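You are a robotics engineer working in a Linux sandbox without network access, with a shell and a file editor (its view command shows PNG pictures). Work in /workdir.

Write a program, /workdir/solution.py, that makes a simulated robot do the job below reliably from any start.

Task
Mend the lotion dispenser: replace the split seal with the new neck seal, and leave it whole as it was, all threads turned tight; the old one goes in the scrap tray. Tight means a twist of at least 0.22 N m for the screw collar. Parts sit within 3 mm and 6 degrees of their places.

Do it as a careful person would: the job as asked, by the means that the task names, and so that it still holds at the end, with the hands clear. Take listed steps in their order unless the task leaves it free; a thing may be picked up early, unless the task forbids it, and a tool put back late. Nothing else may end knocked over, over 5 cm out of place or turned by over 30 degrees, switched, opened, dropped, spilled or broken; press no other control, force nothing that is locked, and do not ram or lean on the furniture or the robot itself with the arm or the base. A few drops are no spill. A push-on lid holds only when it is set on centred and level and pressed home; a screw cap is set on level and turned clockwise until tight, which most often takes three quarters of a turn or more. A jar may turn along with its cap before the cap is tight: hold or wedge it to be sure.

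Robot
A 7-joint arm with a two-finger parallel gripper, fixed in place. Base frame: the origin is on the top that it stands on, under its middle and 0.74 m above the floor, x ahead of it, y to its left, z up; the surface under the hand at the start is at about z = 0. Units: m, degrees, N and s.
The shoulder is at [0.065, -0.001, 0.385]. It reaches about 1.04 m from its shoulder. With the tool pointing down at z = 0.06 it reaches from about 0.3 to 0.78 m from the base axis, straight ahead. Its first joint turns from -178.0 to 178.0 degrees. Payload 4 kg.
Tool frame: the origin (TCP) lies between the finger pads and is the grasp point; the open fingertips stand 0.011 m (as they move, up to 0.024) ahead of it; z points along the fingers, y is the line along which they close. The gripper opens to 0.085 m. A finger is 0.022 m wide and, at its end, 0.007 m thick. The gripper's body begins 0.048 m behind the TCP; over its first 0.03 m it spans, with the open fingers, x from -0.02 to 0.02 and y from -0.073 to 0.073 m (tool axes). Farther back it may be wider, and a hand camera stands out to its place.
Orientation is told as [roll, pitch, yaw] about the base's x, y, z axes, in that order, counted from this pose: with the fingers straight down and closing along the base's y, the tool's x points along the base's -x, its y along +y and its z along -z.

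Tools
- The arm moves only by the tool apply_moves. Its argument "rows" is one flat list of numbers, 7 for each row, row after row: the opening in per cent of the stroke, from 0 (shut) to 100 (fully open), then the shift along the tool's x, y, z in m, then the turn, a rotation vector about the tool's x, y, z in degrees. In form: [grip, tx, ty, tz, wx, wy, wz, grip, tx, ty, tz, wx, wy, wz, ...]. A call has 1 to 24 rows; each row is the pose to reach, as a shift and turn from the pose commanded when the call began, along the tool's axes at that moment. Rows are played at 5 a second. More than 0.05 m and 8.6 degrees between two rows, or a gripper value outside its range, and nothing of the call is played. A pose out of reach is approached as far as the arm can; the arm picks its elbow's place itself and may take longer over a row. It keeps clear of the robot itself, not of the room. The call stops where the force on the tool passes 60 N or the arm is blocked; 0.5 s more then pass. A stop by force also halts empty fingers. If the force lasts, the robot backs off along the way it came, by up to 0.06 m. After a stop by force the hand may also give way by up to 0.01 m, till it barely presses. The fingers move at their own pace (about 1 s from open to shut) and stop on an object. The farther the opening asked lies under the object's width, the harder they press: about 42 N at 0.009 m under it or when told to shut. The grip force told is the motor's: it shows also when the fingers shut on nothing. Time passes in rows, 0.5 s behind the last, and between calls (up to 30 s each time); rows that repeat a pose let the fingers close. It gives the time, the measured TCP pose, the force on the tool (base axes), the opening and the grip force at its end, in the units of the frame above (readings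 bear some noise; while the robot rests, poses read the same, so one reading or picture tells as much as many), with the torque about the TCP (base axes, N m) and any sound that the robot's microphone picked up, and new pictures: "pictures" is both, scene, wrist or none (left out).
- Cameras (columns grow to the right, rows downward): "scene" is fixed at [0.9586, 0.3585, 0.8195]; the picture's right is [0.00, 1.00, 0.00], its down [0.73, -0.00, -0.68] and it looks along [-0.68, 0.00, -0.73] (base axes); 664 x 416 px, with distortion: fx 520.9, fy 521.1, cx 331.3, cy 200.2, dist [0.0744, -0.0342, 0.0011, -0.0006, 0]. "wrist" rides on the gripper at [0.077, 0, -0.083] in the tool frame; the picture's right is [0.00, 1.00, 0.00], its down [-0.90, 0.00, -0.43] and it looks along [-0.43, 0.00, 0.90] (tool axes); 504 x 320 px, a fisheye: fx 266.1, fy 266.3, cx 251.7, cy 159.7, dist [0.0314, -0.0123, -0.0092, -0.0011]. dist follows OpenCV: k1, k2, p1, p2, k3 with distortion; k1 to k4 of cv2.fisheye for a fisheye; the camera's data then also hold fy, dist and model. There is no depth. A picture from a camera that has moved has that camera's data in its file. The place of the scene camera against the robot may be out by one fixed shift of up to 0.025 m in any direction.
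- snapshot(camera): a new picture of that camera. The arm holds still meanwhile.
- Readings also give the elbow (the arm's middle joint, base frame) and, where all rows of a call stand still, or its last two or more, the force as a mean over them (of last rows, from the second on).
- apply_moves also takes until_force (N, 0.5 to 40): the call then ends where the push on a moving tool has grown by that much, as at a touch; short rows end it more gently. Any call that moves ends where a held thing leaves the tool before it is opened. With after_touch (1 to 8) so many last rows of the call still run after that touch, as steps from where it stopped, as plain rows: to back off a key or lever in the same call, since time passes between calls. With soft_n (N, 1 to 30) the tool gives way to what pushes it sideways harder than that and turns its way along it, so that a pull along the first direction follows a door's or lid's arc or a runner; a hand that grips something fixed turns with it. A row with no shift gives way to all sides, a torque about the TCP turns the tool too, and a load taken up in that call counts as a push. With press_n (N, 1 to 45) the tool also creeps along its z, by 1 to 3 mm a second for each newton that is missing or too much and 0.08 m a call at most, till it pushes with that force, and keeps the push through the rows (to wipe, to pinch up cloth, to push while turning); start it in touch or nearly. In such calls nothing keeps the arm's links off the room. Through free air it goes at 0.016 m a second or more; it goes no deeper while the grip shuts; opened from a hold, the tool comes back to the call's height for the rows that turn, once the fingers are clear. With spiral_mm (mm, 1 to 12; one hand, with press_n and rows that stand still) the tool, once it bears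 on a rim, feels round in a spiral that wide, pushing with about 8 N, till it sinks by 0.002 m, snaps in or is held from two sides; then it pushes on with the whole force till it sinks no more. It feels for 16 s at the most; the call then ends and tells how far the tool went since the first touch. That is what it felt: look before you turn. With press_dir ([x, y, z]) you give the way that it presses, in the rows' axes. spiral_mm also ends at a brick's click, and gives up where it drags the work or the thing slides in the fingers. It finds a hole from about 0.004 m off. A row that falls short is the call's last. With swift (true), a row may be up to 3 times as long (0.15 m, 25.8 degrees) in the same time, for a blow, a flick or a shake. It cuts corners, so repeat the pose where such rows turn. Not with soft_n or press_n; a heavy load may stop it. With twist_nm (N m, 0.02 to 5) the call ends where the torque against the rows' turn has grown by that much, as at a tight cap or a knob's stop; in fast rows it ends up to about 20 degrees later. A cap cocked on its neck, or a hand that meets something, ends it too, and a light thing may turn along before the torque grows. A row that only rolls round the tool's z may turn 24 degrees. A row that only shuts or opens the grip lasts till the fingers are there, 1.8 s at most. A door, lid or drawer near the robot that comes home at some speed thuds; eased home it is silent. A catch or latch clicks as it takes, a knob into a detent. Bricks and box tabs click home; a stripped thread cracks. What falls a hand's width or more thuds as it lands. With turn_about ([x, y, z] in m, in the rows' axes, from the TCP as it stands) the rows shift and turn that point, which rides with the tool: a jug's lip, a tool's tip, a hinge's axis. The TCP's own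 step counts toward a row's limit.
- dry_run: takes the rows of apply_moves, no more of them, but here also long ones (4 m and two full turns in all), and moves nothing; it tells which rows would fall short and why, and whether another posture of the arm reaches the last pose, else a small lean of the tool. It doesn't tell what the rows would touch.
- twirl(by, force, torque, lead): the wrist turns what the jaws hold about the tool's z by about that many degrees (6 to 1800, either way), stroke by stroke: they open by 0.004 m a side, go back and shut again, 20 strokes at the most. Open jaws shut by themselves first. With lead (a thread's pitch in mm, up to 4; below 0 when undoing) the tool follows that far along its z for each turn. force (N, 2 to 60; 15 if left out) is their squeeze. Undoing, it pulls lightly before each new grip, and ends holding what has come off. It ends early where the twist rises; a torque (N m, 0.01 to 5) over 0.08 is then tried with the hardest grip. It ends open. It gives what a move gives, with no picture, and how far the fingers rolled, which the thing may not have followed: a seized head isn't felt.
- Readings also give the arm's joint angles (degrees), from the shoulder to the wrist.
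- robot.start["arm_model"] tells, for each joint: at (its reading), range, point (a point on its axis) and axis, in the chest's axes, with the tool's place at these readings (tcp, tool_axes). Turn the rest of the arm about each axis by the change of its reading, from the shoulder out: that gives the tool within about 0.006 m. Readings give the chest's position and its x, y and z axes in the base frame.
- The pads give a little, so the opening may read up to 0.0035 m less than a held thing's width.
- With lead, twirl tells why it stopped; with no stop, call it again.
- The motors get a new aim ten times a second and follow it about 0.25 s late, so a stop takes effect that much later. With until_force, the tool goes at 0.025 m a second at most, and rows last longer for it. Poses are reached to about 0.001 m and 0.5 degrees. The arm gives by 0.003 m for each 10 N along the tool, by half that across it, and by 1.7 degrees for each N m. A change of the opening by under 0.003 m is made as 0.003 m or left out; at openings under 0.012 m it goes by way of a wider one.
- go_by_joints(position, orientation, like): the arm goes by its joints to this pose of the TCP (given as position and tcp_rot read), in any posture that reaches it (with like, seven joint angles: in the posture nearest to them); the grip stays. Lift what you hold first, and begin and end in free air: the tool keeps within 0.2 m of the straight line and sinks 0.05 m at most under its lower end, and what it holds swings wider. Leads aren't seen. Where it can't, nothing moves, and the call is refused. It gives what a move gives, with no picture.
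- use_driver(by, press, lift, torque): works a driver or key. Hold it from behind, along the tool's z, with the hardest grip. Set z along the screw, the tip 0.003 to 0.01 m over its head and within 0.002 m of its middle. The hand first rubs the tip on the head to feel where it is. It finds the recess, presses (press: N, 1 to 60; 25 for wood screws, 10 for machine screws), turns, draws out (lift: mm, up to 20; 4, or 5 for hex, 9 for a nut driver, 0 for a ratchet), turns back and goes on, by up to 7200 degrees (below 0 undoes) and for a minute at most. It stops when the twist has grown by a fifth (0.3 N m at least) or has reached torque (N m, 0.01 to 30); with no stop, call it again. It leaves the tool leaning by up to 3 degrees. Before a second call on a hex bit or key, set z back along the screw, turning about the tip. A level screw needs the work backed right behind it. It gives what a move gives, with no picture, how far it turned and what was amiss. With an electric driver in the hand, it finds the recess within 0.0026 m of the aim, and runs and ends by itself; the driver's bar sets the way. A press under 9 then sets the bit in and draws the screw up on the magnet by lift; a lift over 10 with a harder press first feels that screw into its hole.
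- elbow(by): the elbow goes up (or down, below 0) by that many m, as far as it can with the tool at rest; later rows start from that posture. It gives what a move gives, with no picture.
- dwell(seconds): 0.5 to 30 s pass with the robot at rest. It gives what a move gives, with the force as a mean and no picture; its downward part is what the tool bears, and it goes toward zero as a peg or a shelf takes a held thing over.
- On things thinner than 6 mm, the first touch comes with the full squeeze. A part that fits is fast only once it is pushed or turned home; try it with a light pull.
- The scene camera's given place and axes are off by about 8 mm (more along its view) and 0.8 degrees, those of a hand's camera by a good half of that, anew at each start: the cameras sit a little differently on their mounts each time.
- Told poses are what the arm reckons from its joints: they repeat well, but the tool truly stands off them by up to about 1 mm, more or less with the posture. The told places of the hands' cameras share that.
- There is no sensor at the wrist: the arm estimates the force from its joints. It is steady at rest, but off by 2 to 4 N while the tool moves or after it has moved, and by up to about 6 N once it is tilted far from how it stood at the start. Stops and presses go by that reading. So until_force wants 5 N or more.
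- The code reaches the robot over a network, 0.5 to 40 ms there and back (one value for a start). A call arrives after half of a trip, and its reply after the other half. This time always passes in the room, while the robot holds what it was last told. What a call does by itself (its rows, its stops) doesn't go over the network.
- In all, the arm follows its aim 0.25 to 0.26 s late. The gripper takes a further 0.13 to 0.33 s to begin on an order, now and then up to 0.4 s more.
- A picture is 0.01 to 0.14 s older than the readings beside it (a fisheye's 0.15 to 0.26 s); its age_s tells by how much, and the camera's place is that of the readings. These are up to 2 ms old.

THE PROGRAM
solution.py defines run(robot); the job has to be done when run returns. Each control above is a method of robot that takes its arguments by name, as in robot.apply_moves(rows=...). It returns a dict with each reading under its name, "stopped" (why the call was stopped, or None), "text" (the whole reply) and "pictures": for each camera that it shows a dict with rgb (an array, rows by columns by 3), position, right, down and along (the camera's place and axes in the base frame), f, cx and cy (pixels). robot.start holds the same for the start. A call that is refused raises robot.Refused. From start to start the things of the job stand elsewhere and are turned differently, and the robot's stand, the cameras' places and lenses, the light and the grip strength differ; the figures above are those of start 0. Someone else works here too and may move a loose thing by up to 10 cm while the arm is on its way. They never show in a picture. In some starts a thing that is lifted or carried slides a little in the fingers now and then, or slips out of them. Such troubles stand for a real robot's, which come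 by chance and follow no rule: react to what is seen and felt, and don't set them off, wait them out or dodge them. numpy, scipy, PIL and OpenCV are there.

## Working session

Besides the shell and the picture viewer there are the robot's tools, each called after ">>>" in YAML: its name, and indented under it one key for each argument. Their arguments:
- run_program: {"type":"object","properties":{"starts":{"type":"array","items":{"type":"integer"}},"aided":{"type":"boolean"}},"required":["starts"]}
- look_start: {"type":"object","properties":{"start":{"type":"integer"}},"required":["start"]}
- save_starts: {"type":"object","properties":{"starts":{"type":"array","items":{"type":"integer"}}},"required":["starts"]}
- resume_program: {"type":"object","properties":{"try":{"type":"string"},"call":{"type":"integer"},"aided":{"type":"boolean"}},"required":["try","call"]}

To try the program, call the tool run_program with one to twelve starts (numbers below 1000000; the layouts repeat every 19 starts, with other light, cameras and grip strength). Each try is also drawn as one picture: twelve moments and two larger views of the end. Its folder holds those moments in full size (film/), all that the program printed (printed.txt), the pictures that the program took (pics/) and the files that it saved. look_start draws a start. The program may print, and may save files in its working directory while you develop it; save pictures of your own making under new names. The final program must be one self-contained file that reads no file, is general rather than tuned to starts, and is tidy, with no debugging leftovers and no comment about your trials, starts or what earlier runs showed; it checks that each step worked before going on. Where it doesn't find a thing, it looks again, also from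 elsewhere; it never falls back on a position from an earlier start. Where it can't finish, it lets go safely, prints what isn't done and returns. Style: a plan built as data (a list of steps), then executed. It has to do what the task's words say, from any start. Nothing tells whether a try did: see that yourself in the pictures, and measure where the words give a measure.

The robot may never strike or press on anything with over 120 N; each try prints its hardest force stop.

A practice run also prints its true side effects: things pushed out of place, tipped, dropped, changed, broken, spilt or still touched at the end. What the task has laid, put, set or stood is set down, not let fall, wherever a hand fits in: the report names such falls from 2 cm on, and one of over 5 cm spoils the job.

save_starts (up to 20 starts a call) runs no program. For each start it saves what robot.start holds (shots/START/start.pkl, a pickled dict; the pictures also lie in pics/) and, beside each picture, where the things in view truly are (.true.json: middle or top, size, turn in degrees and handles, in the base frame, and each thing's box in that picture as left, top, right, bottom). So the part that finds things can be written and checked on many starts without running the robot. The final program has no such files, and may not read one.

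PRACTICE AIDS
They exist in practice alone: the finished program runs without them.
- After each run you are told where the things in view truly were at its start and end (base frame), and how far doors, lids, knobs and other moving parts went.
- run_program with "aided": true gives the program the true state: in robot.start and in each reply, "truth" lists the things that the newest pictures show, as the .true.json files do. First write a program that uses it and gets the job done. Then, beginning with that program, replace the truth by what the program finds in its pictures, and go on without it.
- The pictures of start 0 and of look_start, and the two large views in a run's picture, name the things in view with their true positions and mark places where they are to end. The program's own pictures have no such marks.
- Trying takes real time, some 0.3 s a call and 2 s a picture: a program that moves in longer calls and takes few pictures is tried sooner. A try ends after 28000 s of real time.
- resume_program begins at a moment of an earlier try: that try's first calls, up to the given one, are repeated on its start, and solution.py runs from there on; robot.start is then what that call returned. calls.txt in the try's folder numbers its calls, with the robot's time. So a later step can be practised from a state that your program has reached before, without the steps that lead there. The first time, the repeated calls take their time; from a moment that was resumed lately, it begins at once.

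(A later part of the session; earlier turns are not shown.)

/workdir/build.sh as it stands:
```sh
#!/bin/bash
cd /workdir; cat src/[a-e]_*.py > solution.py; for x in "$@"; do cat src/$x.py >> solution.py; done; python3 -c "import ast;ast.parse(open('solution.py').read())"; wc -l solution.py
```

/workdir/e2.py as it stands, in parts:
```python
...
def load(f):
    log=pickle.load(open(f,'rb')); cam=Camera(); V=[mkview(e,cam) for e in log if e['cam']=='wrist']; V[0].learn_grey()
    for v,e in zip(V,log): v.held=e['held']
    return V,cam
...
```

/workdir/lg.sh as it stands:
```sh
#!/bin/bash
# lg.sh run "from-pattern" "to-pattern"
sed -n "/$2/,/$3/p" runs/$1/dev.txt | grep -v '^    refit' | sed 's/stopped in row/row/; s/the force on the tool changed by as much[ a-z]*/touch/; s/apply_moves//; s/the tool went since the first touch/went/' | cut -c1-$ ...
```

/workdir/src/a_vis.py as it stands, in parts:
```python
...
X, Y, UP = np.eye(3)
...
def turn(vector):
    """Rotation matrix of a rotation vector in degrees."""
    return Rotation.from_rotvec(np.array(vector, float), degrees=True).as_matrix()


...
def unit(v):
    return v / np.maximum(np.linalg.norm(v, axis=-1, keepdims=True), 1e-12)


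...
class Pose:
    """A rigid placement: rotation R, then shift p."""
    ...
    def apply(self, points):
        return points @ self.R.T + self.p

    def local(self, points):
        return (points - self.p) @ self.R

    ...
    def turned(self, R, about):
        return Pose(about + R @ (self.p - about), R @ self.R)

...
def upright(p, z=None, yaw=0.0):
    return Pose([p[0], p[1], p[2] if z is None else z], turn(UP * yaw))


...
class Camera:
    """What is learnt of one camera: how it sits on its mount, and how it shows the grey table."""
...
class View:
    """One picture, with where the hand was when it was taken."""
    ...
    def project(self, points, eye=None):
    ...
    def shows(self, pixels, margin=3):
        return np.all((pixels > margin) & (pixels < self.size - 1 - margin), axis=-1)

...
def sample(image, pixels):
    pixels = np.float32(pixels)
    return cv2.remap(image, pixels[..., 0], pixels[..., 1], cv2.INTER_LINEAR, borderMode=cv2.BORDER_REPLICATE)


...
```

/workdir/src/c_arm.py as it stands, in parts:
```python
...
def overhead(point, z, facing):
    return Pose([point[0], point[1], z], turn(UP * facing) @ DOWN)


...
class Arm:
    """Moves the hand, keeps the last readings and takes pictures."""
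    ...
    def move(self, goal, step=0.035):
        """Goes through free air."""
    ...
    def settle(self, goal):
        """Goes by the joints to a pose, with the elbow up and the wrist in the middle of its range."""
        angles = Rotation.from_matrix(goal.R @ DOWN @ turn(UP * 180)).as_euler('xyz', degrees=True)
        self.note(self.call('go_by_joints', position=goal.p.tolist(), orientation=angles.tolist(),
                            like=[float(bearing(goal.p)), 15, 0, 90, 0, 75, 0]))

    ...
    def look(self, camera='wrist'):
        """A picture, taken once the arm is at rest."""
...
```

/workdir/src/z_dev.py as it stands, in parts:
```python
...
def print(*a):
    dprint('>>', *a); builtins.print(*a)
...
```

```bash
cd /workdir; ./lg.sh 023_start200 "== pull" "cpu" 200 | head -70
```

```text
== pull the head off #21 t=35.2
    choose_grip head lean 0D roll -16 at [450.0, 110.0, 204.0]
    measure [6] head 0.87 [449.7, 109.7, 178.0] err [-0.8, -0.4, 0.0] tilt 0.0/0 yaw -0.2
    choose_grip head lean 0D roll -16 at [450.0, 110.0, 204.0]
    #30 54.1   {'heard': 'pop'} [0.4499, 0.1096, 0.2208] [0.2, 0.5, -0.3] 0.0259
    check_hold [7] head in hand [-0.1, 0.2, 25.6] [-0.2, 0.7, -0.2] sc 0.91 w 0.0259 f 36.7 err [-0.0, 0.1, 0.4] tilt 0.9/0 yaw -0.3
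    choose_stop table tilt 0 lean 1U roll -2 at [415.0, -52.0, 26.0]
    #36 59.3   {'heard': 'thud, thud'} [0.4376, 0.0515, 0.2568] [0.4, 0.1, 0.0] 0.0308
INJECT head #41 from [-0.01, -0.04, 0.26] to [0.06, -0.149, 0.009] tilt 101
>>   head: injected drop
    recover #44 held None [442.0, 52.0, 301.0]
    inspect [12] #59 head True [506.4, -61.1, 16.4] tilt 101 err [-0.2, -0.9, 1.6] tilt 101.1/101 yaw 0.2
    choose_grip head lean 7U roll -29 at [507.0, -63.0, 33.0]
    measure [13] head 0.94 [506.7, -60.8, 16.4] err [0.1, -0.7, 1.6] tilt 101.1/101 yaw 0.4
    choose_grip head lean 7U roll -28 at [507.0, -63.0, 33.0]
    check_hold [14] head in hand [-3.6, 0.3, 17.2] [84.1, -65.1, 77.1] sc 0.88 w 0.0251 f 36.7 err [-0.6, 0.1, 0.8] tilt 101.2/99 yaw -0.5
    choose_stop table tilt 90 lean 6D roll -16 at [314.0, 266.0, 31.0]
    check_hold [15] head in hand [-3.6, 0.3, 17.1] [84.0, -65.1, 76.7] sc 0.90 w 0.0251 f 36.5 err [-0.4, -0.6, 1.1] tilt 89.9/87 yaw -0.6
    lower 0.5
    inspect [19] #99 head True [309.2, 270.9, 16.0] tilt 100 err [-0.9, -1.0, 1.4] tilt 99.9/101 yaw 0.0
    choose_grip head lean 6D roll 2 at [310.0, 269.0, 33.0]
    measure [20] head 0.89 [308.8, 271.2, 16.0] err [-1.2, -0.7, 1.4] tilt 99.9/101 yaw -0.1
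    choose_grip head lean 6D roll 3 at [309.0, 269.0, 33.0]
    check_hold [21] head in hand [2.0, -0.2, 17.6] [62.5, 79.0, -56.0] sc 0.96 w 0.0251 f 37.0 err [0.3, -0.7, 0.6] tilt 100.2/100 yaw 0.7
    choose_stop table tilt 90 lean 6U roll 13 at [301.0, 269.0, 31.0]
    check_hold [22] head in hand [1.4, -0.1, 17.8] [62.3, 78.3, -56.5] sc 0.96 w 0.0251 f 36.9 err [0.2, -0.9, 0.7] tilt 89.1/89 yaw 0.7
    lower 0.2
    inspect [26] #136 head True [300.6, 274.3, 16.7] tilt 102 err [-0.9, -0.7, 1.8] tilt 102.2/101 yaw -0.2
    choose_grip head lean 8D roll 10 at [300.0, 273.0, 33.0]
    measure [27] head 0.89 [300.5, 275.0, 16.7] err [-1.0, -0.1, 1.8] tilt 102.2/101 yaw -0.3
    choose_grip head lean 8D roll 10 at [300.0, 274.0, 33.0]
    check_hold [28] head in hand [2.1, -0.4, 17.5] [60.4, 78.2, -57.4] sc 0.96 w 0.0251 f 37.1 err [0.0, -1.1, -0.0] tilt 100.5/100 yaw 0.3
    choose_stop table tilt 90 lean 4U roll -10 at [307.0, 268.0, 31.0]
    check_hold [29] head in hand [2.3, -0.2, 17.8] [60.3, 77.9, -57.7] sc 0.95 w 0.0251 f 36.7 err [0.3, -1.3, 0.1] tilt 89.5/90 yaw -0.1
    lower 0.2
    inspect [33] #173 head True [303.9, 272.6, 16.2] tilt 101 err [-0.9, -0.2, 1.6] tilt 100.6/101 yaw -0.1
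    choose_grip head lean 7D roll 6 at [304.0, 271.0, 33.0]
    measure [34] head 0.88 [303.9, 273.2, 16.2] err [-0.8, 0.3, 1.6] tilt 100.6/101 yaw -0.1
    choose_grip head lean 7D roll 7 at [304.0, 271.0, 33.0]
    check_hold [35] head in hand [1.7, -0.4, 17.7] [61.8, 78.9, -56.4] sc 0.97 w 0.0251 f 36.3 err [-0.6, -0.7, -0.2] tilt 100.1/100 yaw 0.7
    choose_stop table tilt 90 lean 6U roll -7 at [307.0, 268.0, 31.0]
    check_hold [36] head in hand [1.7, -0.4, 17.8] [61.9, 78.4, -56.8] sc 0.96 w 0.0251 f 36.9 err [-0.2, -1.4, 0.7] tilt 89.9/90 yaw 0.7
    lower 0.2
    inspect [40] #211 head True [304.7, 272.6, 16.1] tilt 100 err [-0.2, -1.1, 1.6] tilt 100.3/101 yaw -0.5
    choose_grip head lean 7D roll 2 at [305.0, 271.0, 33.0]
    measure [41] head 0.88 [304.5, 273.2, 16.1] err [-0.4, -0.6, 1.6] tilt 100.3/101 yaw -0.8
    choose_grip head lean 7D roll 3 at [304.0, 271.0, 33.0]
    check_hold [42] head in hand [1.7, -0.4, 17.5] [61.4, 78.2, -56.3] sc 0.97 w 0.0251 f 36.8 err [-0.1, -1.1, 0.6] tilt 99.4/99 yaw 0.2
    choose_stop table tilt 90 lean 5U roll -5 at [307.0, 268.0, 31.0]
    check_hold [43] head in hand [1.4, -0.6, 17.8] [61.4, 77.9, -56.6] sc 0.95 w 0.0251 f 37.0 err [-0.3, -1.5, 0.0] tilt 89.7/90 yaw 0.1
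    lower 0.2
    inspect [47] #250 head True [304.1, 272.5, 16.2] tilt 101 err [-0.9, -0.3, 1.6] tilt 100.7/101 yaw -0.5
    choose_grip head lean 7D roll 5 at [304.0, 271.0, 33.0]
    measure [48] head 0.88 [303.8, 272.9, 16.2] err [-1.1, 0.0, 1.6] tilt 100.7/101 yaw -0.7
    choose_grip head lean 7D roll 5 at [304.0, 271.0, 33.0]
    check_hold [49] head in hand [2.0, -0.5, 18.3] [59.2, 77.0, -58.3] sc 0.95 w 0.0251 f 36.2 err [-0.2, -1.1, -0.0] tilt 97.5/97 yaw -0.1
    choose_stop table tilt 90 lean 3U roll -30 at [289.0, 282.0, 32.0]
    check_hold [50] head in hand [1.6, 0.1, 18.3] [59.1, 76.6, -58.5] sc 0.97 w 0.0251 f 37.0 err [-0.3, -0.6, 0.5] tilt 89.6/89 yaw 0.7
    lower 0.0
    inspect [54] #286 head True [292.4, 286.9, 16.0] tilt 100 err [-0.9, -0.5, 1.3] tilt 99.8/101 yaw -0.6
    choose_grip head lean 6D roll -6 at [291.0, 286.0, 33.0]
    measure [55] head 0.85 [292.8, 287.4, 16.0] err [-0.5, -0.2, 1.3] tilt 99.8/101 yaw -0.9
    choose_grip head lean 6D roll -6 at [291.0, 286.0, 33.0]
    check_hold [56] head in hand [1.8, 0.1, 17.5] [62.6, 78.6, -56.4] sc 0.95 w 0.0251 f 36.6 err [-1.1, -1.2, 0.4] tilt 99.8/99 yaw 0.1
    choose_stop table tilt 90 lean 5U roll 3 at [301.0, 269.0, 31.0]
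    check_hold [57] head in hand [1.9, -0.1, 17.6] [62.6, 77.8, -57.0] sc 0.96 w 0.0251 f 36.6 err [0.3, -1.0, 0.1] tilt 89.2/89 yaw 0.7
    lower -0.2
    inspect [61] #324 head True [300.0, 274.3, 16.5] tilt 102 err [-0.5, -0.6, 1.7] tilt 101.7/101 yaw 0.1
    choose_grip head lean 8D roll 10 at [299.0, 273.0, 33.0]
    measure [62] head 0.88 [300.0, 274.7, 16.5] err [-0.5, -0.2, 1.7] tilt 101.7/101 yaw 0.3
```

View /workdir/runs/023_start204/film.png

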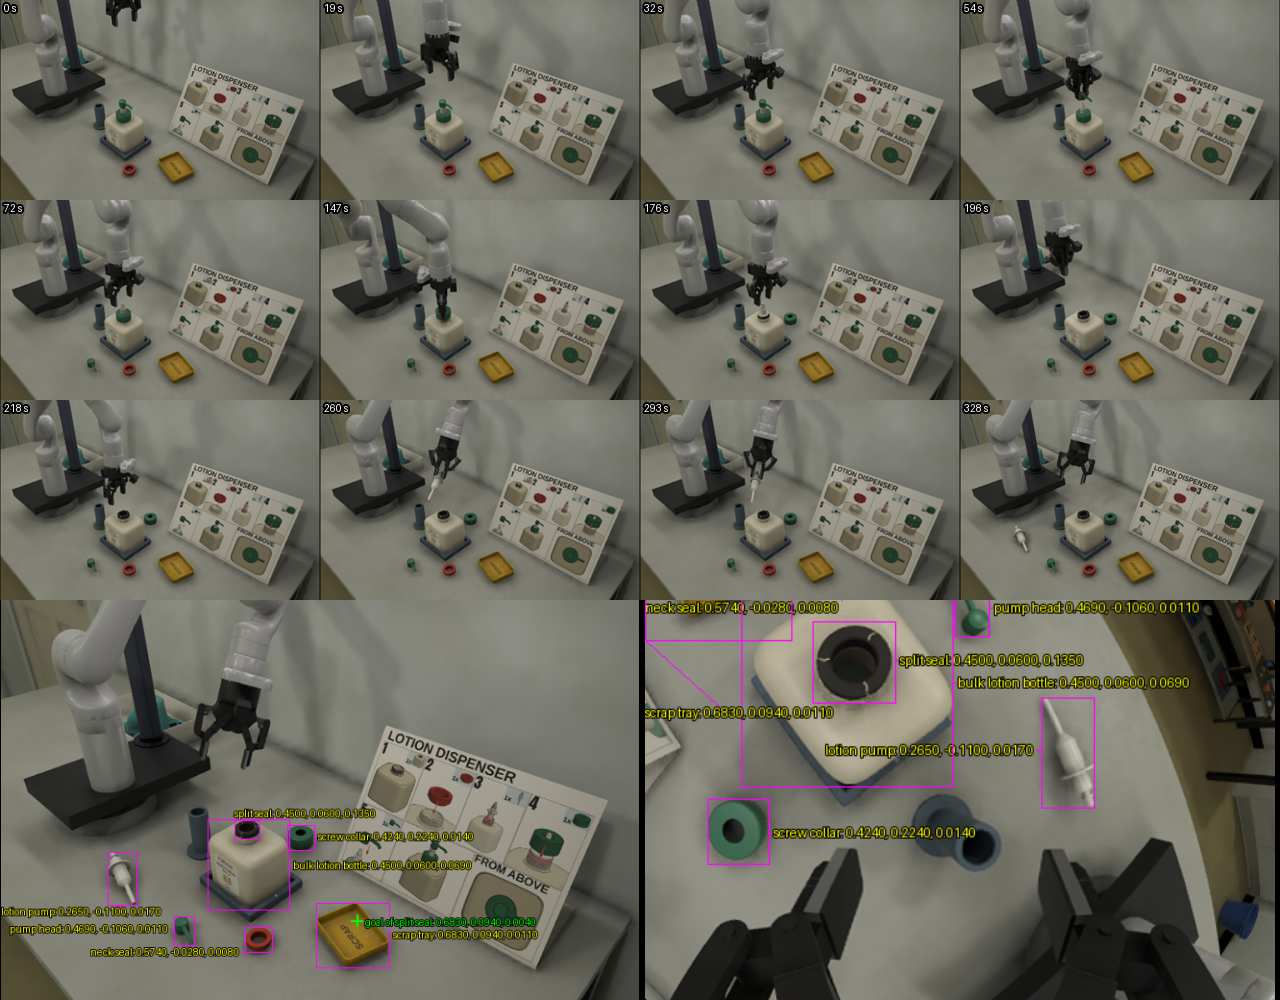

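```bash
cd /workdir && ./lg.sh 023_start204 "== lift the" "cpu" 220 | head -40; ./lg.sh 023_start205 "== lift the" "cpu" 220 | head -70;  ./lg.sh 023_start203 "== press the" "cpu" 220 | head -30
```

```text
== lift the pump into its stand #71 t=170.2
    choose_grip pump lean 5D roll 0 at [452.0, 61.0, 176.0]
    measure [14] pump 0.81 [450.4, 60.9, 143.0] err [0.4, 0.9, -1.0] tilt 0.0/0
    choose_grip pump lean 5D roll 0 at [452.0, 61.0, 176.0]
    check_hold [15] pump in hand [1.4, 0.0, 33.0] [-0.3, -5.0, 0.1] sc 0.81 w 0.0216 f 41.8 err [0.8, 0.3, -0.1] tilt 0.1/0
    choose_stop stand tilt 0 lean 5D roll -2 at [290.0, 62.0, 135.0]
    #86 190.5   {'heard': 'thud'} [0.3567, 0.0615, 0.2919] [-2.1, 1.8, 2.6] 0.0272
INJECT pump #91 from [-0.07, 0.0, 0.29] to [-0.093, 0.044, 0.017] tilt 80
>>   pump: injected drop
    recover #94 held None [353.0, 60.0, 338.0]
    inspect [20] #110 pump True [356.7, 127.6, 21.7] tilt 79 err [0.3, 0.1, 0.2] tilt 79.2/80
    choose_grip pump lean 37U roll -142 at [358.0, 156.0, 35.0]
    measure [21] pump 0.92 [356.8, 128.0, 21.7] err [0.3, 0.4, 0.2] tilt 79.2/80
    choose_grip pump lean 37U roll -142 at [358.0, 157.0, 35.0]
    check_hold [22] pump in hand [16.0, -0.5, 27.7] [-0.2, -45.8, 0.1] sc 0.85 w 0.022 f 41.8 err [0.2, -0.0, 0.2] tilt 80.0/80
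    choose_stop stand tilt 0 lean 46D roll 2 at [287.0, 69.0, 133.0]
    #127 253.5  row 6: the arm was blocked (upper arm on somethin {} [0.3509, 0.1451, 0.2463] [-1.2, 2.9, 0.8] 0.022
>>   pump: row 6: the arm was blocked (upper arm on something outside); the commanded pose is now the measured one
    recover #128 held pump [351.0, 145.0, 246.0]
    choose_stop stand tilt 0 lean 46D roll 2 at [287.0, 69.0, 133.0]
    #130 259.6  row 3: the arm was blocked (upper arm on somethin {} [0.349, 0.1394, 0.2455] [-1.0, 0.9, -0.8] 0.022
>>   pump: row 3: the arm was blocked (upper arm on something outside); the commanded pose is now the measured one
    recover #131 held pump [350.0, 139.0, 247.0]
    choose_stop stand tilt 0 lean 46D roll 2 at [287.0, 69.0, 133.0]
    #133 265.6  row 2: the arm was blocked (upper arm on somethin {} [0.3497, 0.1369, 0.2465] [-0.9, 2.3, 2.6] 0.022
>>   pump: row 2: the arm was blocked (upper arm on something outside); the commanded pose is now the measured one
    recover #134 held pump [350.0, 137.0, 246.0]
    choose_stop stand tilt 0 lean 46D roll 2 at [287.0, 69.0, 133.0]
    #136 272.1  row 3: the arm was blocked (upper arm on somethin {} [0.347, 0.1338, 0.2468] [-1.2, 0.2, 2.5] 0.022
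>>   pump: row 3: the arm was blocked (upper arm on something outside); the commanded pose is now the measured one
    recover #137 held pump [347.0, 134.0, 247.0]
    choose_stop stand tilt 0 lean 46D roll 2 at [287.0, 69.0, 133.0]
    #139 278.4  row 2: the arm was blocked (upper arm on somethin {} [0.3469, 0.1314, 0.2471] [-2.4, 0.8, 0.9] 0.022
>>   pump: row 2: the arm was blocked (upper arm on something outside); the commanded pose is now the measured one
    recover #140 held pump [347.0, 131.0, 247.0]
    choose_stop stand tilt 0 lean 46D roll 2 at [287.0, 69.0, 133.0]
    #142 284.0  row 2: the arm was blocked (upper arm on somethin {} [0.3458, 0.1286, 0.2469] [-0.7, 1.2, 1.4] 0.022
>>   pump: row 2: the arm was blocked (upper arm on something outside); the commanded pose is now the measured one
    recover #143 held pump [346.0, 128.0, 247.0]
    choose_stop stand tilt 0 lean 46D roll 2 at [287.0, 69.0, 133.0]
== lift the pump into its stand #151 t=292.1
    choose_grip pump lean 5D roll 0 at [451.0, 11.0, 176.0]
    measure [28] pump 0.68 [448.8, 10.2, 143.0] err [-0.2, 0.2, -1.0] tilt 0.0/0
    choose_grip pump lean 5D roll 0 at [450.0, 10.0, 176.0]
    check_hold [29] pump in hand [1.6, -0.5, 31.7] [-0.1, -5.0, 0.2] sc 0.80 w 0.022 f 43.8 err [-0.9, 0.3, 0.6] tilt 0.2/0
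    choose_stop stand tilt 0 lean 5D roll -0 at [289.0, 9.0, 134.0]
    #167 312.4   {'heard': 'thud'} [0.4139, 0.0106, 0.292] [0.8, -0.3, 1.3] 0.0272
INJECT pump #172 from [-0.03, -0.0, 0.29] to [-0.208, -0.115, 0.017] tilt 79
>>   pump: injected drop
    recover #175 held None [411.0, 10.0, 337.0]
    #188 346.7   {'out of reach, approached as far as the arm can': 'row 15 (row 15: joint 6, 7 at its end (1 is at the shoulder); short by 0.002 m and 3.0 degrees)'} [0.2621, -0.1138, 0.1153] [1.1, 1.2, -0.1] 0.0853
    #189 347.4   {'out of reach, approached as far as the arm can': 'row 1 (row 1: joint 6, 7 at its end (1 is at the shoulder); short by 0.002 m and 4.0 degrees)'} [0.2618, -0.1128, 0.1165] [0.2, 0.9, -0.6] 0.0853
    #190 349.5   {'out of reach, approached as far as the arm can': 'row 8 (row 8: joint 6, 7 at its end (1 is at the shoulder); short by 0.018 m and 0.0 degrees)'} [0.2609, -0.1111, 0.3591] [0.6, 1.2, 0.4] 0.0853
    change_posture 
    inspect [34] #195 pump True [260.2, -91.7, 21.7] tilt 79 err [-1.3, 0.0, 0.2] tilt 79.2/79
    choose_grip pump lean 39U roll -127 at [288.0, -82.0, 41.0]
    #197 379.7   {'out of reach, approached as far as the arm can': 'row 9 (row 9: joint 4 at its end (1 is at the shoulder); short by 0.002 m and 7.0 degrees)'} [0.2778, -0.1083, 0.1155] [0.9, -0.5, 0.9] 0.0504
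    #198 380.4   {'out of reach, approached as far as the arm can': 'row 1 (row 1: joint 4 at its end (1 is at the shoulder); short by 0.002 m and 5.0 degrees)'} [0.2786, -0.1088, 0.1154] [0.5, -0.3, 0.9] 0.0504
    change_posture 
    measure [35] pump 0.90 [261.1, -92.1, 21.7] err [-0.5, -0.2, 0.2] tilt 79.2/79
    choose_grip pump lean 39U roll -127 at [289.0, -83.0, 41.0]
    check_hold [36] pump in hand [14.4, 0.2, 32.9] [-0.9, -50.6, -0.4] sc 0.75 w 0.0216 f 44.1 err [-0.3, 0.1, 1.0] tilt 79.3/79
    choose_stop stand tilt 0 lean 51D roll 1 at [287.0, 26.0, 134.0]
    #214 409.3  row 6: the held thing left the tool; the commande {'heard': 'thud'} [0.2879, -0.0823, 0.2495] [2.1, 1.2, -1.0] 0.0
>>   pump: it has slipped out of the fingers
    recover #219 held None [316.0, -84.0, 285.0]
    inspect [40] #234 pump True [140.5, -39.7, 19.9] tilt 79 err [-2.1, 0.7, -1.6] tilt 79.2/79
    choose_grip pump lean 50U roll -154 at [149.0, -9.0, 38.0]
    #236 452.7   {'out of reach, approached as far as the arm can': 'row 5 (row 5: joint 4 at its end (1 is at the shoulder); short by 0.006 m and 8.0 degrees)'} [0.1721, -0.0674, 0.1052] [0.4, 0.3, 0.3] 0.05
    #237 453.6   {'out of reach, approached as far as the arm can': 'row 1 (row 1: joint 4 at its end (1 is at the shoulder); short by 0.004 m and 6.0 degrees)'} [0.172, -0.0671, 0.1052] [-0.1, -0.2, 0.2] 0.05
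    change_posture 
    measure [41] pump 0.92 [141.9, -41.3, 19.9] err [-1.7, -0.9, -1.6] tilt 79.2/79
    choose_grip pump lean 50U roll -153 at [151.0, -11.0, 38.0]
    #246 471.3   {'out of reach, approached as far as the arm can': "row 1 (row 1: the arm would meet the robot's body; short by 0.004 m and 0.0 degrees)"} [0.1648, 0.0166, 0.0659] [1.1, 1.3, 0.9] 0.05
>>   pump: the fingers met something on the way in
    recover #248 held None [180.0, 48.0, 95.0]
    inspect [45] #265 pump True [142.2, -40.0, 21.7] tilt 79 err [-1.0, 0.5, 0.2] tilt 79.2/79
    choose_grip pump lean 58U roll -155 at [149.0, -10.0, 37.0]
    #267 515.1   {'out of reach, approached as far as the arm can': 'row 5 (row 5: joint 4 at its end (1 is at the shoulder); short by 0.005 m and 6.0 degrees)'} [0.1696, -0.0752, 0.1052] [-1.1, -0.6, 0.2] 0.05
    #268 516.0   {'out of reach, approached as far as the arm can': 'row 1 (row 1: joint 4 at its end (1 is at the shoulder); short by 0.005 m and 6.0 degrees)'} [0.1693, -0.0748, 0.1055] [-0.1, -0.3, 0.3] 0.05
    change_posture 
    #272 530.5   {'out of reach, approached as far as the arm can': "row 7 (row 7: the arm would meet the robot's body; short by 0.034 m and 0.0 degrees)"} [0.1599, 0.0269, 0.0941] [0.6, 1.6, 0.9] 0.05
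    #273 531.2   {'out of reach, approached as far as the arm can': "row 1 (row 1: the arm would meet the robot's body; short by 0.034 m and 0.0 degrees)"} [0.16, 0.027, 0.0945] [0.7, 1.5, 0.8] 0.05
>>   pump: the arm does not reach there
    recover #275 held None [171.0, 64.0, 119.0]
    #277 540.8  row 7: the arm was blocked (forearm on something  {} [0.1727, 0.0586, 0.2548] [0.5, 1.9, 1.7] 0.0848
>>   pump: row 7: the arm was blocked (forearm on something outside); the commanded pose is now the measured one
    recover #279 held None [184.0, 94.0, 278.0]
    #280 546.3  row 2: the arm was blocked (forearm on something  {} [0.1828, 0.0924, 0.284] [0.0, -0.2, 0.1] 0.0848
>>   pump: row 2: the arm was blocked (forearm on something outside); the commanded pose is now the measured one
    recover #282 held None [194.0, 129.0, 307.0]
    #284 552.2  row 1: the arm was blocked (forearm on something  {} [0.1923, 0.1257, 0.3219] [-0.1, 1.2, 0.9] 0.0848
>>   pump: row 1: the arm was blocked (forearm on something outside); the commanded pose is now the measured one
    #286 557.0  row 3: the arm was blocked (hand on something out {} [0.1992, 0.1456, 0.3402] [0.0, 0.5, 2.1] 0.0848
    recover #286 held None [199.0, 146.0, 340.0]
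    #287 559.5  row 2: the arm was blocked (forearm on something  {} [0.2013, 0.1476, 0.3328] [-0.2, 0.2, 2.3] 0.0848
>>   pump: row 2: the arm was blocked (forearm on something outside); the commanded pose is now the measured one
    #289 564.6  row 2: the arm was blocked (hand on something out {} [0.2014, 0.1445, 0.3236] [-0.4, 0.6, 2.6] 0.0848
    recover #289 held None [201.0, 144.0, 324.0]
    #291 567.0  row 2: the arm was blocked (forearm on something  {} [0.2036, 0.1404, 0.3172] [-0.6, 0.1, 1.9] 0.0848
>>   pump: row 2: the arm was blocked (forearm on something outside); the commanded pose is now the measured one
    #293 571.5  row 3: the arm was blocked (hand on something out {} [0.205, 0.1452, 0.327] [-1.1, 0.6, 0.9] 0.0848
    recover #293 held None [205.0, 145.0, 327.0]
    #295 574.8  row 2: the arm was blocked (forearm on something  {} [0.2065, 0.1428, 0.3171] [0.3, 1.1, 2.2] 0.0848
>>   pump: row 2: the arm was blocked (forearm on something outside); the commanded pose is now the measured one
    #297 579.3  row 3: the arm was blocked (hand on something out {} [0.2069, 0.1433, 0.3245] [0.6, 0.3, 1.3] 0.0848
    recover #297 held None [207.0, 143.0, 324.0]
    #299 581.6  row 2: the arm was blocked (forearm on something  {} [0.2083, 0.1415, 0.3161] [0.8, 0.9, 0.9] 0.0848
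>>   pump: row 2: the arm was blocked (forearm on something outside); the commanded pose is now the measured one
    #301 586.1  row 3: the arm was blocked (hand on something out {} [0.2087, 0.1415, 0.3235] [0.0, 0.5, 1.0] 0.0848
== press the head on #365 t=628.6
    choose_grip head lean 0D roll 0 at [437.0, 169.0, 26.0]
    measure [66] head 1.00 [436.7, 168.9, 0.0] err [-2.6, -0.9, 0.0] tilt 0.0/0 yaw -0.4
    choose_grip head lean 0D roll 0 at [437.0, 169.0, 26.0]
    check_hold [67] head in hand [0.0, -0.2, 26.0] [-0.1, 0.8, -0.1] sc 0.95 w 0.026 f 29.7 err [-2.7, -1.2, -0.1] tilt 0.8/0 yaw -0.5
    choose_stop bottle tilt 0 lean 1U roll -2 at [448.0, 8.0, 204.0]
    #380 648.1   {'heard': 'thud'} [0.4432, 0.0629, 0.2549] [0.6, 2.0, 0.7] 0.0309
INJECT head #385 from [-0.01, 0.09, 0.26] to [-0.257, 0.202, 0.009] tilt 101
>>   head: injected drop
    recover #388 held None [444.0, 64.0, 300.0]
    #395 672.2  row 6: the arm was blocked (forearm on something  {} [0.1848, 0.2211, 0.1896] [-0.4, 0.4, 0.8] 0.0853
>>   head: row 6: the arm was blocked (forearm on something outside); the commanded pose is now the measured one
    recover #397 held None [192.0, 231.0, 233.0]
    #403 688.2  row 6: the arm was blocked (forearm on something  {} [0.2037, 0.2273, 0.194] [-0.9, -1.4, 1.6] 0.0853
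>>   head: row 6: the arm was blocked (forearm on something outside); the commanded pose is now the measured one
    recover #405 held None [210.0, 237.0, 238.0]
    #411 704.7  row 7: the arm was blocked (forearm on something  {} [0.2058, 0.232, 0.1789] [-0.2, 0.3, 1.1] 0.0853
>>   head: row 7: the arm was blocked (forearm on something outside); the commanded pose is now the measured one
    recover #413 held None [212.0, 241.0, 223.0]
    #419 721.5  row 7: the arm was blocked (forearm on something  {} [0.2049, 0.2317, 0.1775] [-0.3, 0.2, 0.7] 0.0853
>>   head: row 7: the arm was blocked (forearm on something outside); the commanded pose is now the measured one
    recover #421 held None [210.0, 240.0, 221.0]
    #427 738.4  row 7: the arm was blocked (forearm on something  {} [0.2057, 0.2322, 0.173] [-0.7, 1.6, 1.4] 0.0853
>>   head: row 7: the arm was blocked (forearm on something outside); the commanded pose is now the measured one
    recover #429 held None [212.0, 240.0, 217.0]
    #435 754.5  row 7: the arm was blocked (forearm on something  {} [0.2033, 0.2274, 0.175] [0.1, 0.3, 1.2] 0.0853
>>   head: row 7: the arm was blocked (forearm on something outside); the commanded pose is now the measured one
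    recover #437 held None [210.0, 238.0, 218.0]
    #443 770.8  row 7: the arm was blocked (forearm on something  {} [0.2049, 0.2278, 0.1671] [-0.6, 0.0, 1.3] 0.0853
>>   head: row 7: the arm was blocked (forearm on something outside); the commanded pose is now the measured one
```

```bash
cd /workdir && ls runs/023_start204/film; python3 - <<'EOF'
import pickle,glob,json
import numpy as np
for i in range(19):
    s=pickle.load(open(f'shots/{i}/start.pkl','rb'))
    t=json.load(open(sorted(glob.glob(f'shots/{i}/pics/*scene*.true.json'))[0]))
    b=[x for x in (t if isinstance(t,list) else t.get('things',[])) if 'bottle' in x['name'] or 'collar' in x['name']][0]
    print(i,s['position'],s['joint angles'],s['elbow'],b['centre'][:2],b['yaw'], np.round(s['pictures']['scene']['position'],2))
print(s.keys()); print(s['arm_model'])
EOF
```

```text
00_0s.png
01_19s.png
02_32s.png
03_54s.png
04_72s.png
05_147s.png
06_176s.png
07_196s.png
08_218s.png
09_260s.png
10_293s.png
11_328s.png
0 [0.0911, 0.489, 0.3307] [82.1, 28.3, -6.4, 83.5, 3.3, 68.3, 91.0] [0.093, 0.1959, 0.756] [0.311, 0.325] 45.0 [0.96 0.36 0.82]
1 [0.326, 0.3353, 0.4134] [48.0, 16.8, -4.7, 85.2, 1.4, 78.1, 127.3] [0.1451, 0.086, 0.7881] [0.5, 0.16] 0.0 [ 1.87 -0.3   1.16]
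2 [0.4592, 0.026, 0.4577] [-44.8, 35.5, -88.9, 81.8, 35.8, 95.9, 140.5] [0.222, -0.1768, 0.7312] [0.382, 0.396] 45.0 [1.14 0.54 0.73]
3 [0.2415, 0.3695, 0.4409] [61.8, 13.8, -2.6, 84.2, 0.7, 82.0, 115.7] [0.1121, 0.086, 0.7941] [0.311, 0.396] 45.0 [1.   0.63 0.87]
4 [0.5034, 0.0062, 0.3758] [-42.1, 49.2, -90.4, 86.1, 49.3, 92.9, 134.8] [0.285, -0.2191, 0.665] [0.45, 0.11] 0.0 [ 1.3  -0.16  0.72]
5 [0.3017, 0.339, 0.4319] [53.7, 14.6, -0.8, 84.7, 0.2, 80.7, 125.5] [0.127, 0.082, 0.792] [0.24, 0.467] 45.0 [0.9  0.69 0.86]
6 [0.5236, -0.1468, 0.3819] [9.0, 29.0, 44.0, 79.4, -20.1, 79.4, -145.0] [0.2659, 0.0252, 0.7509] [0.45, 0.01] 0.0 [ 1.17 -0.46  1.17]
7 [0.4495, 0.0994, 0.4571] [-30.6, 24.9, -69.3, 81.7, 23.1, 89.0, 142.7] [0.203, -0.0961, 0.769] [0.45, 0.06] 0.0 [ 1.28 -0.43  1.1 ]
8 [0.4398, 0.3191, 0.39] [36.1, 26.8, -6.3, 74.6, 2.9, 78.7, 137.7] [0.2159, 0.107, 0.7611] [0.4, 0.11] 0.0 [ 0.11 -0.46  0.65]
9 [0.1148, 0.4452, 0.3663] [79.9, 21.2, -4.2, 87.7, 1.6, 71.2, 95.7] [0.092, 0.149, 0.7769] [0.17, 0.537] 45.0 [0.93 0.79 0.81]
10 [0.4818, 0.2448, 0.366] [18.7, 27.5, -18.1, 79.5, 8.6, 74.3, 142.8] [0.244, 0.056, 0.759] [0.45, 0.11] 0.0 [ 1.56 -0.33  0.82]
11 [0.248, 0.283, 0.4275] [56.7, 4.5, 0.5, 97.8, -0.1, 77.7, 123.6] [0.083, 0.0251, 0.8042] [0.5, 0.16] 0.0 [ 1.3  -0.2   0.72]
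12 [0.3763, 0.2288, 0.4598] [12.7, 12.6, -29.5, 84.0, 6.2, 84.9, 138.0] [0.148, 0.0131, 0.7958] [0.24, 0.537] 45.0 [1.15 0.75 1.11]
13 [0.4139, 0.2897, 0.3297] [29.9, 24.9, -13.6, 90.0, 6.3, 65.9, 135.4] [0.2151, 0.0831, 0.7668] [0.45, 0.01] 0.0 [ 1.1  -0.43  0.82]
14 [0.5366, -0.0862, 0.366] [19.6, 30.9, 49.7, 81.9, -23.6, 78.0, -149.1] [0.2702, 0.067, 0.7431] [0.45, 0.06] 0.0 [ 1.32 -0.24  0.66]
15 [0.497, -0.2196, 0.3523] [-6.8, 28.7, 32.1, 82.1, -15.4, 73.6, -140.0] [0.263, -0.0312, 0.7519] [0.45, 0.01] 0.0 [ 1.02 -0.38  0.87]
16 [0.4261, 0.1005, 0.4332] [-35.7, 24.2, -74.6, 89.4, 23.4, 84.2, 140.1] [0.189, -0.105, 0.7712] [0.4, 0.11] 0.0 [ 0.22 -0.37  0.89]
17 [0.053, 0.4614, 0.4135] [81.8, 21.8, -13.3, 78.6, 4.9, 79.9, 80.2] [0.088, 0.152, 0.7759] [0.311, 0.396] 45.0 [1.07 0.55 0.76]
18 [0.3305, 0.3192, 0.4601] [54.2, 14.3, 6.3, 79.9, -1.6, 85.8, 132.0] [0.1259, 0.082, 0.792] [0.55, 0.21] 0.0 [ 1.23 -0.26  0.78]
dict_keys(['stopped', 'text', 't', 'position', 'tcp_rot', 'contact_force', 'torque', 'width', 'grip_force', 'joint angles', 'elbow', 'chest position', 'chest axes', 'pictures', 'arm_model'])
{'at': [54.24, 14.3, 6.31, 79.93, -1.56, 85.8, 132.01], 'range': [[-175.0, 175.0], [-126.0, 126.0], [-175.0, 175.0], [2.0, 145.0], [-175.0, 175.0], [-117.0, 117.0], [-175.0, 175.0]], 'point': [[0.06, 0.0, -0.1283], [0.0644, -0.0031, 0.0], [0.0999, 0.0353, 0.2039], [0.1255, 0.0817, 0.4076], [0.2599, 0.2405, 0.3924], [0.3304, 0.3191, 0.3847], [0.3304, 0.3193, 0.2172]], 'axis': [[0.0, 0.0, 1.0], [-0.8114, 0.5844, 0.0], [-0.1443, -0.2004, -0.969], [-0.7443, 0.6673, -0.0271], [-0.6673, -0.7413, 0.0723], [-0.7433, 0.669, 0.0], [-0.0007, -0.0007, 1.0]], 'slides': [False, False, False, False, False, False, False], 'tcp': [0.3305, 0.3194, 0.0752], 'tool_axes': [[-1.0, -0.0003, -0.0007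], [-0.0003, 1.0, 0.0007], [0.0007, 0.0007, -1.0]]}
```

```bash
cd /workdir && cp solution.py /tmp/inj.py && cat > src/y_exp.py <<'EOF'


def run(robot):
    r = robot.start
    print({k: r[k] for k in ('position', 'tcp_rot', 'joint angles', 'elbow', 'stopped')})
    robot.snapshot(camera='scene')
EOF
./build.sh y_exp
```

```text
1576 solution.py
```

>>> resume_program:
  try: "023_start204"
  call: 127

```text
start 204: the program ran to its end; ended at 253 s after 1 calls; force stops 0; side effects: lp pump is still touched; picture: runs/024_start204/film.png
truly, at the start (base frame, m): neck seal middle [0.574, -0.028, 0.008], turned -119.0 degrees; lotion pump middle [0.45, 0.06, 0.12], turned 0.0 degrees; screw collar middle [0.45, 0.06, 0.135], turned 0.0 degrees; pump head middle [0.47, 0.06, 0.189], turned 0.0 degrees; scrap top [0.683, 0.094, 0.004], turned 163.0 degrees; bulk lotion bottle middle [0.45, 0.06, 0.069], turned 0.0 degrees
truly, at the end (base frame, m): neck seal middle [0.574, -0.028, 0.008], turned -119.0 degrees; lotion pump middle [0.367, 0.099, 0.22], turned 142.0 degrees; screw collar middle [0.424, 0.224, 0.014], turned -157.0 degrees; pump head middle [0.469, -0.106, 0.011], turned -14.0 degrees; split seal middle [0.45, 0.06, 0.135], turned 0.0 degrees; scrap top [0.683, 0.094, 0.004], turned 163.0 degrees; bulk lotion bottle middle [0.45, 0.06, 0.069], turned 0.0 degrees; scrap tray middle [0.683, 0.094, 0.011], turned 163.0 degrees
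{'position': [0.3508, 0.1449, 0.2463], 'tcp_rot': [14.9, 24.0, 123.1], 'joint angles': [86.4, 42.6, 65.0, 111.1, -14.2, 61.8, -76.2], 'elbow': [0.087, 0.288, 0.691], 'stopped': 'stopped in row 6: the arm was blocked (upper arm on something outside); the commanded pose is now the measured one'}
```

>>> resume_program:
  try: "023_start203"
  call: 395

```text
start 203: the program ran to its end; ended at 672 s after 1 calls; force stops 0; side effects: lp seal old was dropped, not set down; picture: runs/025_start203/film.png
truly, at the start (base frame, m): neck seal middle [0.504, -0.105, 0.008], turned 111.0 degrees; lotion pump middle [0.45, 0.01, 0.12], turned 0.0 degrees; screw collar middle [0.45, 0.01, 0.135], turned 0.0 degrees; pump head middle [0.47, 0.01, 0.189], turned 0.0 degrees; scrap top [0.606, 0.025, 0.004], turned 77.0 degrees; bulk lotion bottle middle [0.45, 0.01, 0.069], turned 0.0 degrees; scrap tray middle [0.606, 0.025, 0.011], turned 77.0 degrees
truly, at the end (base frame, m): lotion pump middle [0.45, 0.008, 0.119], turned -11.0 degrees; screw collar middle [0.45, 0.009, 0.135], turned 117.0 degrees; pump head middle [0.194, 0.214, 0.009], turned 89.0 degrees; split seal middle [0.605, 0.025, 0.012], turned 44.0 degrees; scrap top [0.605, 0.025, 0.004], turned 77.0 degrees; bulk lotion bottle middle [0.45, 0.009, 0.069], turned -1.0 degrees
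{'position': [0.1851, 0.2211, 0.1897], 'tcp_rot': [15.1, 2.4, 140.7], 'joint angles': [65.8, 25.8, 7.6, 125.4, -4.3, 44.3, -94.8], 'elbow': [0.1399, 0.1661, 0.7629], 'stopped': 'stopped in row 6: the arm was blocked (forearm on something outside); the commanded pose is now the measured one'}
```

```bash
cd /workdir && ls runs/024_start204/pics runs/025_start203/pics; cat dv.py; cat e14.py | head -40
```

```text
runs/024_start204/pics:
151_scene.json
151_scene.png

runs/025_start203/pics:
436_scene.json
436_scene.png
import pickle, glob, sys, time
for _p in sorted(glob.glob('/workdir/src/[a-e]_*.py')): exec(open(_p).read())
from mont import montage
NAME={'pump head':'head','screw collar':'collar','lotion pump':'pump','split seal':'old seal','neck seal':'new seal'}
def r1(x,k=1): return np.round(np.array(x,float),k).tolist()
def centre_of(name, pose):
    s = SKINS[name]; return pose.apply((s.min(0) + s.max(0)) / 2 if name != 'head' else np.array([0.0195, 0, 0.011]))
def mkview(e):
    cam=Camera(); cam.grey=e['grey']
    if e['cam']=='wrist': cam.mount=Pose(*e['mount'])
    v=View(e['pic'],cam,Pose(e['p'],e['R']) if e['cam']=='wrist' else None,e['width']); v.rgb=e['pic']['rgb']
    if cam.grey is None: v.learn_grey()
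    v.truth={NAME.get(t['name'],t['name']):t for t in e.get('truth') or []}; v.tag=e['tag']; v.held=e['held']; v.hold=Pose(*e['hold']) if e['hold'] else None
    v.poses={n:Pose(*p) for n,p in e['poses'].items()}; return v
def loadlog(d): return pickle.load(open(f'/workdir/runs/{d}/log.pkl','rb'))
def draw(v,bodies,k=4,box=None,pad=12,size=None,only=None,text=None):
    tr=[Trace(v,b,bodies) for b in bodies if only is None or b.name in only]
    if box is None:
        px=np.vstack([t.pixels for t in tr]+[np.zeros((0,2))]); box=np.r_[np.maximum(px.min(0)-pad,0),px.max(0)+pad].astype(int) if len(px) else np.r_[0,0,504,320]
    box=np.array(box)
    im=v.rgb[box[1]:box[3],box[0]:box[2],::-1]
    if size: k=min(size[0]/im.shape[1],size[1]/im.shape[0])
    im=cv2.resize(im,None,fx=k,fy=k,interpolation=cv2.INTER_CUBIC)
    for t in tr:
        for p,o in zip(t.pixels,t.outline):
            cv2.circle(im,tuple(np.round(((p-box[:2]+0.5)*k-0.5)*16).astype(int)),14,(255,0,255) if o else (0,255,255),-1,cv2.LINE_AA,4)
    cv2.putText(im,text or getattr(v,'tag',''),(2,12),0,0.45,(255,255,0),1)
    return im
from dv import *
for s in (1,3,9,10,12,14):
    log=loadlog(f'018_start{s}'); V=[mkview(e) for e in log]
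    room=Room()
    for v in V[:6]: v.camera=V[7].camera; room.note_table(v)
    for name in sys.argv[1:]:
        idx=[i for i,e in enumerate(log) if e['tag']==name+' drop_test' and e['cam']=='wrist']
        if not idx: continue
        v=V[idx[0]]; room.poses=dict(v.poses); room.note_table(v); t=v.truth.get(name)
        if not t: continue
        t0=time.time(); groups=room.sightings(name,v); t1=time.time()
        print(s,name,'truth',t['centre'],t['tilt'],t['yaw'],f'{t1-t0:.1f}s')
        for gs,g in groups:
            out=[]
            W=[V[i] for i in idx[1:3]] if len(idx)>1 and np.linalg.norm(middle(name,g[0])-t['centre'])<0.05 else []
            for p in g:
                b=Body(name,p,(6,6,1,3,3,10),pivot=SKINS[name].mean(0)); oth=room.bodies(name)
                fit([b]+oth,[v],(3,2,1.5,1)); s0=match(b,[v],oth); s1=0
                if W: fit([b]+oth,[v]+W,(4,3,2,1.5,1,.8)); s1=match(b,W,oth)
                out.append(f"t{b.pose.tilt:.0f} {s0:.2f}/{s1:.2f} e{np.linalg.norm(centre_of(name,b.pose)-t['centre'])*1000:.0f}")
            print('     %.2f'%gs,' | '.join(out))
```

```bash
cd /workdir && cat > e17.py <<'EOF'
from dv import *
import json
# top-down rectification of the scene pictures in the bottle frame
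ims=[]
for i in (4,8,0,3,13,16,9,1):
    s=pickle.load(open(f'shots/{i}/start.pkl','rb'))
    t=json.load(open(sorted(glob.glob(f'shots/{i}/pics/*scene*.true.json'))[0]))
    b=[x for x in (t if isinstance(t,list) else t.get('things',[])) if 'bottle' in x['name'] or 'collar' in x['name']][0]
    B=upright(np.array(b['centre']),0,b['yaw'])
    v=View(s['pictures']['scene'],Camera())
    u,w=np.meshgrid(np.arange(-0.8,0.6,0.004),np.arange(0.7,-0.5,-0.004))
    P=B.apply(np.stack([u,w,0*u],-1))
    px=v.project(P); im=sample(s['pictures']['scene']['rgb'][...,::-1].copy(),px); im[~v.shows(px,0)]=0
    im=np.clip(im*1.4,0,255).astype(np.uint8)
    for vv in (0,0.3,0.4): cv2.line(im,(0,int((0.7-vv)/0.004)),(350,int((0.7-vv)/0.004)),(0,255,255),1)
    o=B.local(np.zeros(3)); cv2.circle(im,(int((o[0]+0.8)/0.004),int((0.7-o[1])/0.004)),4,(0,0,255),-1)
    cv2.putText(im,str(i),(2,12),0,0.45,(255,255,0),1)
    ims.append(im)
cv2.imwrite('v/m.png',np.vstack([np.hstack(ims[:4]),np.hstack(ims[4:])]))
EOF
python3 e17.py
```

```text
(no output)
```

View /workdir/v/m.png

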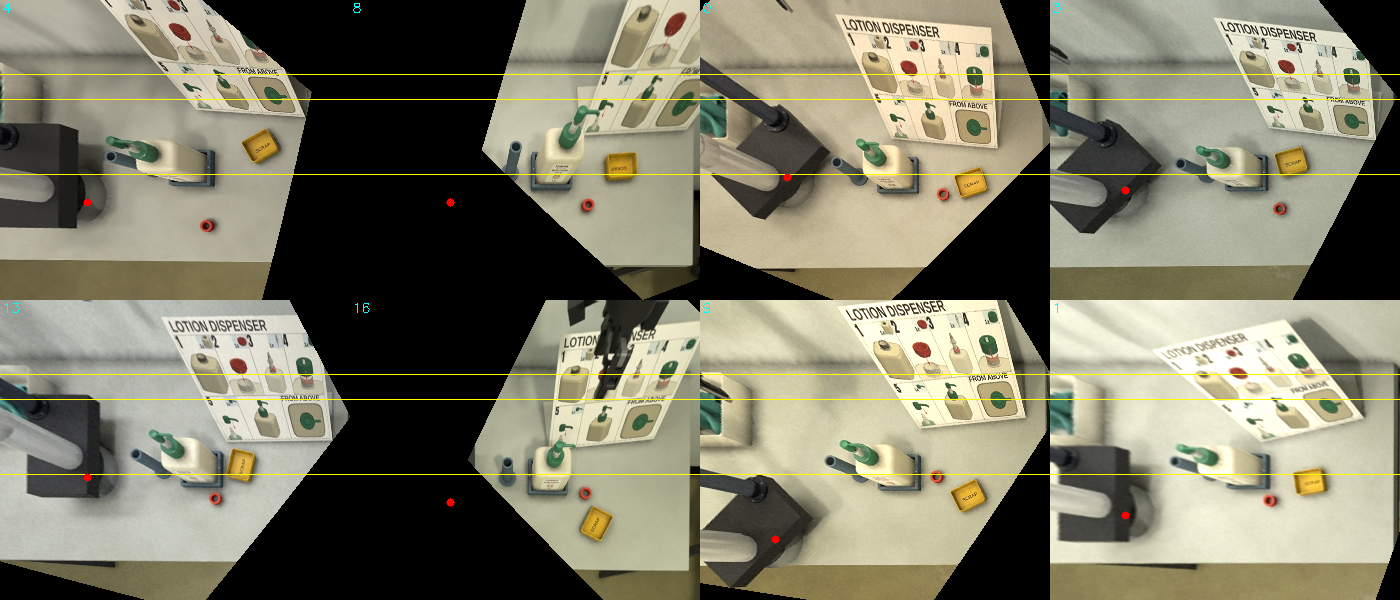

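View /workdir/runs/025_start203/pics/436_scene.png

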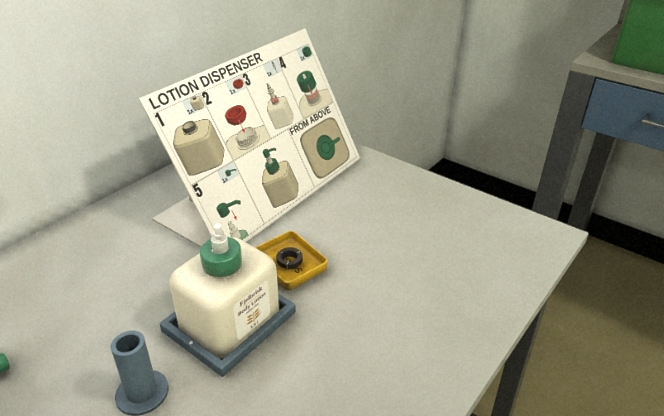

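```bash
cd /workdir && cat > src/y_exp.py <<'EOF'


def run(robot):
    arm = Arm(robot)
    for p, axis in (((0.45, 0.0, 0.45), (-0.25, 1, 0.15)), ((0.5, 0.05, 0.45), (0.0, 1, 0.0)), ((0.45, -0.1, 0.5), (-0.7, 1, 0.1))):
        z = unit(np.array(axis, float)); y = unit(np.cross(z, UP)); x = np.cross(y, z)
        try:
            arm.settle(Pose(p, np.column_stack([x, y, z])))
            arm.look(); print(arm.reply['position'], arm.reply['joint angles'])
        except Trouble as t: print(t)
EOF
./build.sh y_exp
```

```text
1580 solution.py
```

>>> run_program:
  starts: [1]
  aided: true

```text
start 1: the program ran to its end; ended at 0 s after 3 calls; force stops 0; side effects: none; picture: runs/026_start1/film.png
truly, at the start (base frame, m): neck seal middle [0.588, 0.044, 0.008], turned 134.0 degrees; lotion pump middle [0.5, 0.16, 0.12], turned 0.0 degrees; screw collar middle [0.5, 0.16, 0.135], turned 0.0 degrees; pump head middle [0.52, 0.16, 0.189], turned 0.0 degrees; scrap top [0.749, 0.117, 0.004], turned 9.0 degrees; bulk lotion bottle middle [0.5, 0.16, 0.069], turned 0.0 degrees
truly, at the end (base frame, m): neck seal middle [0.588, 0.044, 0.008], turned 134.0 degrees; lotion pump middle [0.5, 0.16, 0.12], turned 0.0 degrees; screw collar middle [0.5, 0.16, 0.135], turned 0.0 degrees; pump head middle [0.52, 0.16, 0.189], turned 0.0 degrees; scrap top [0.749, 0.117, 0.004], turned 9.0 degrees; bulk lotion bottle middle [0.5, 0.16, 0.069], turned 0.0 degrees
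go_by_joints was refused: it found no way there; nothing moved
go_by_joints was refused: it found no way there; nothing moved
go_by_joints was refused: it found no way there; nothing moved
```

```bash
cd /workdir && cat > src/y_exp.py <<'EOF'


def run(robot):
    arm = Arm(robot)
    arm.settle(overhead((0.45, 0.1), 0.42, 12))
    for p, facing, lean in (((0.45, 0.2), 90, 80), ((0.45, 0.2), 90, 110), ((0.3, 0.2), 120, 100)):
        hand = overhead(p, 0.5, facing); hand = hand.turned(turn(hand.R[:, 1] * lean), hand.p)
        try:
            arm.move(hand)
        except Trouble as t: print(t)
        arm.look(); print(arm.reply['position'], arm.reply['joint angles'], arm.hand.axis)
EOF
./build.sh y_exp
```

```text
1581 solution.py
```

>>> run_program:
  starts: [1]
  aided: true

```text
start 1: the program ran to its end; ended at 18 s after 10 calls; force stops 0; side effects: none; picture: runs/027_start1/film.png
truly, at the start (base frame, m): neck seal middle [0.588, 0.044, 0.008], turned 134.0 degrees; lotion pump middle [0.5, 0.16, 0.12], turned 0.0 degrees; screw collar middle [0.5, 0.16, 0.135], turned 0.0 degrees; pump head middle [0.52, 0.16, 0.189], turned 0.0 degrees; scrap top [0.749, 0.117, 0.004], turned 9.0 degrees; bulk lotion bottle middle [0.5, 0.16, 0.069], turned 0.0 degrees
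truly, at the end (base frame, m): neck seal middle [0.588, 0.044, 0.008], turned 134.0 degrees; lotion pump middle [0.5, 0.16, 0.12], turned 0.0 degrees; screw collar middle [0.5, 0.16, 0.135], turned 0.0 degrees; pump head middle [0.52, 0.16, 0.189], turned 0.0 degrees; scrap top [0.749, 0.117, 0.004], turned 9.0 degrees
[0.45, 0.1996, 0.4999] [-3.0, 24.4, 16.6, 109.2, -75.0, 100.3, 136.9] [ 0.00526355  0.98418231 -0.17708042]
[0.4501, 0.2003, 0.4997] [-16.5, 43.9, -4.6, 115.8, -83.9, 110.2, 158.4] [8.07506454e-04 9.40299790e-01 3.40346371e-01]
[0.3004, 0.2002, 0.4999] [-30.3, 41.0, -30.2, 114.9, -55.1, 101.2, 145.7] [-0.49060944  0.85319597  0.17708474]
```

```bash
cd /workdir && python3 -c "
import cv2,glob,numpy as np
f=sorted(glob.glob('runs/027_start1/pics/*wrist.png')); print(f)
im=[cv2.imread(x) for x in f[-3:]]
cv2.imwrite('v/m.png',np.hstack(im))"
```

```text
['runs/027_start1/pics/000_wrist.png', 'runs/027_start1/pics/006_wrist.png', 'runs/027_start1/pics/009_wrist.png', 'runs/027_start1/pics/013_wrist.png']
```

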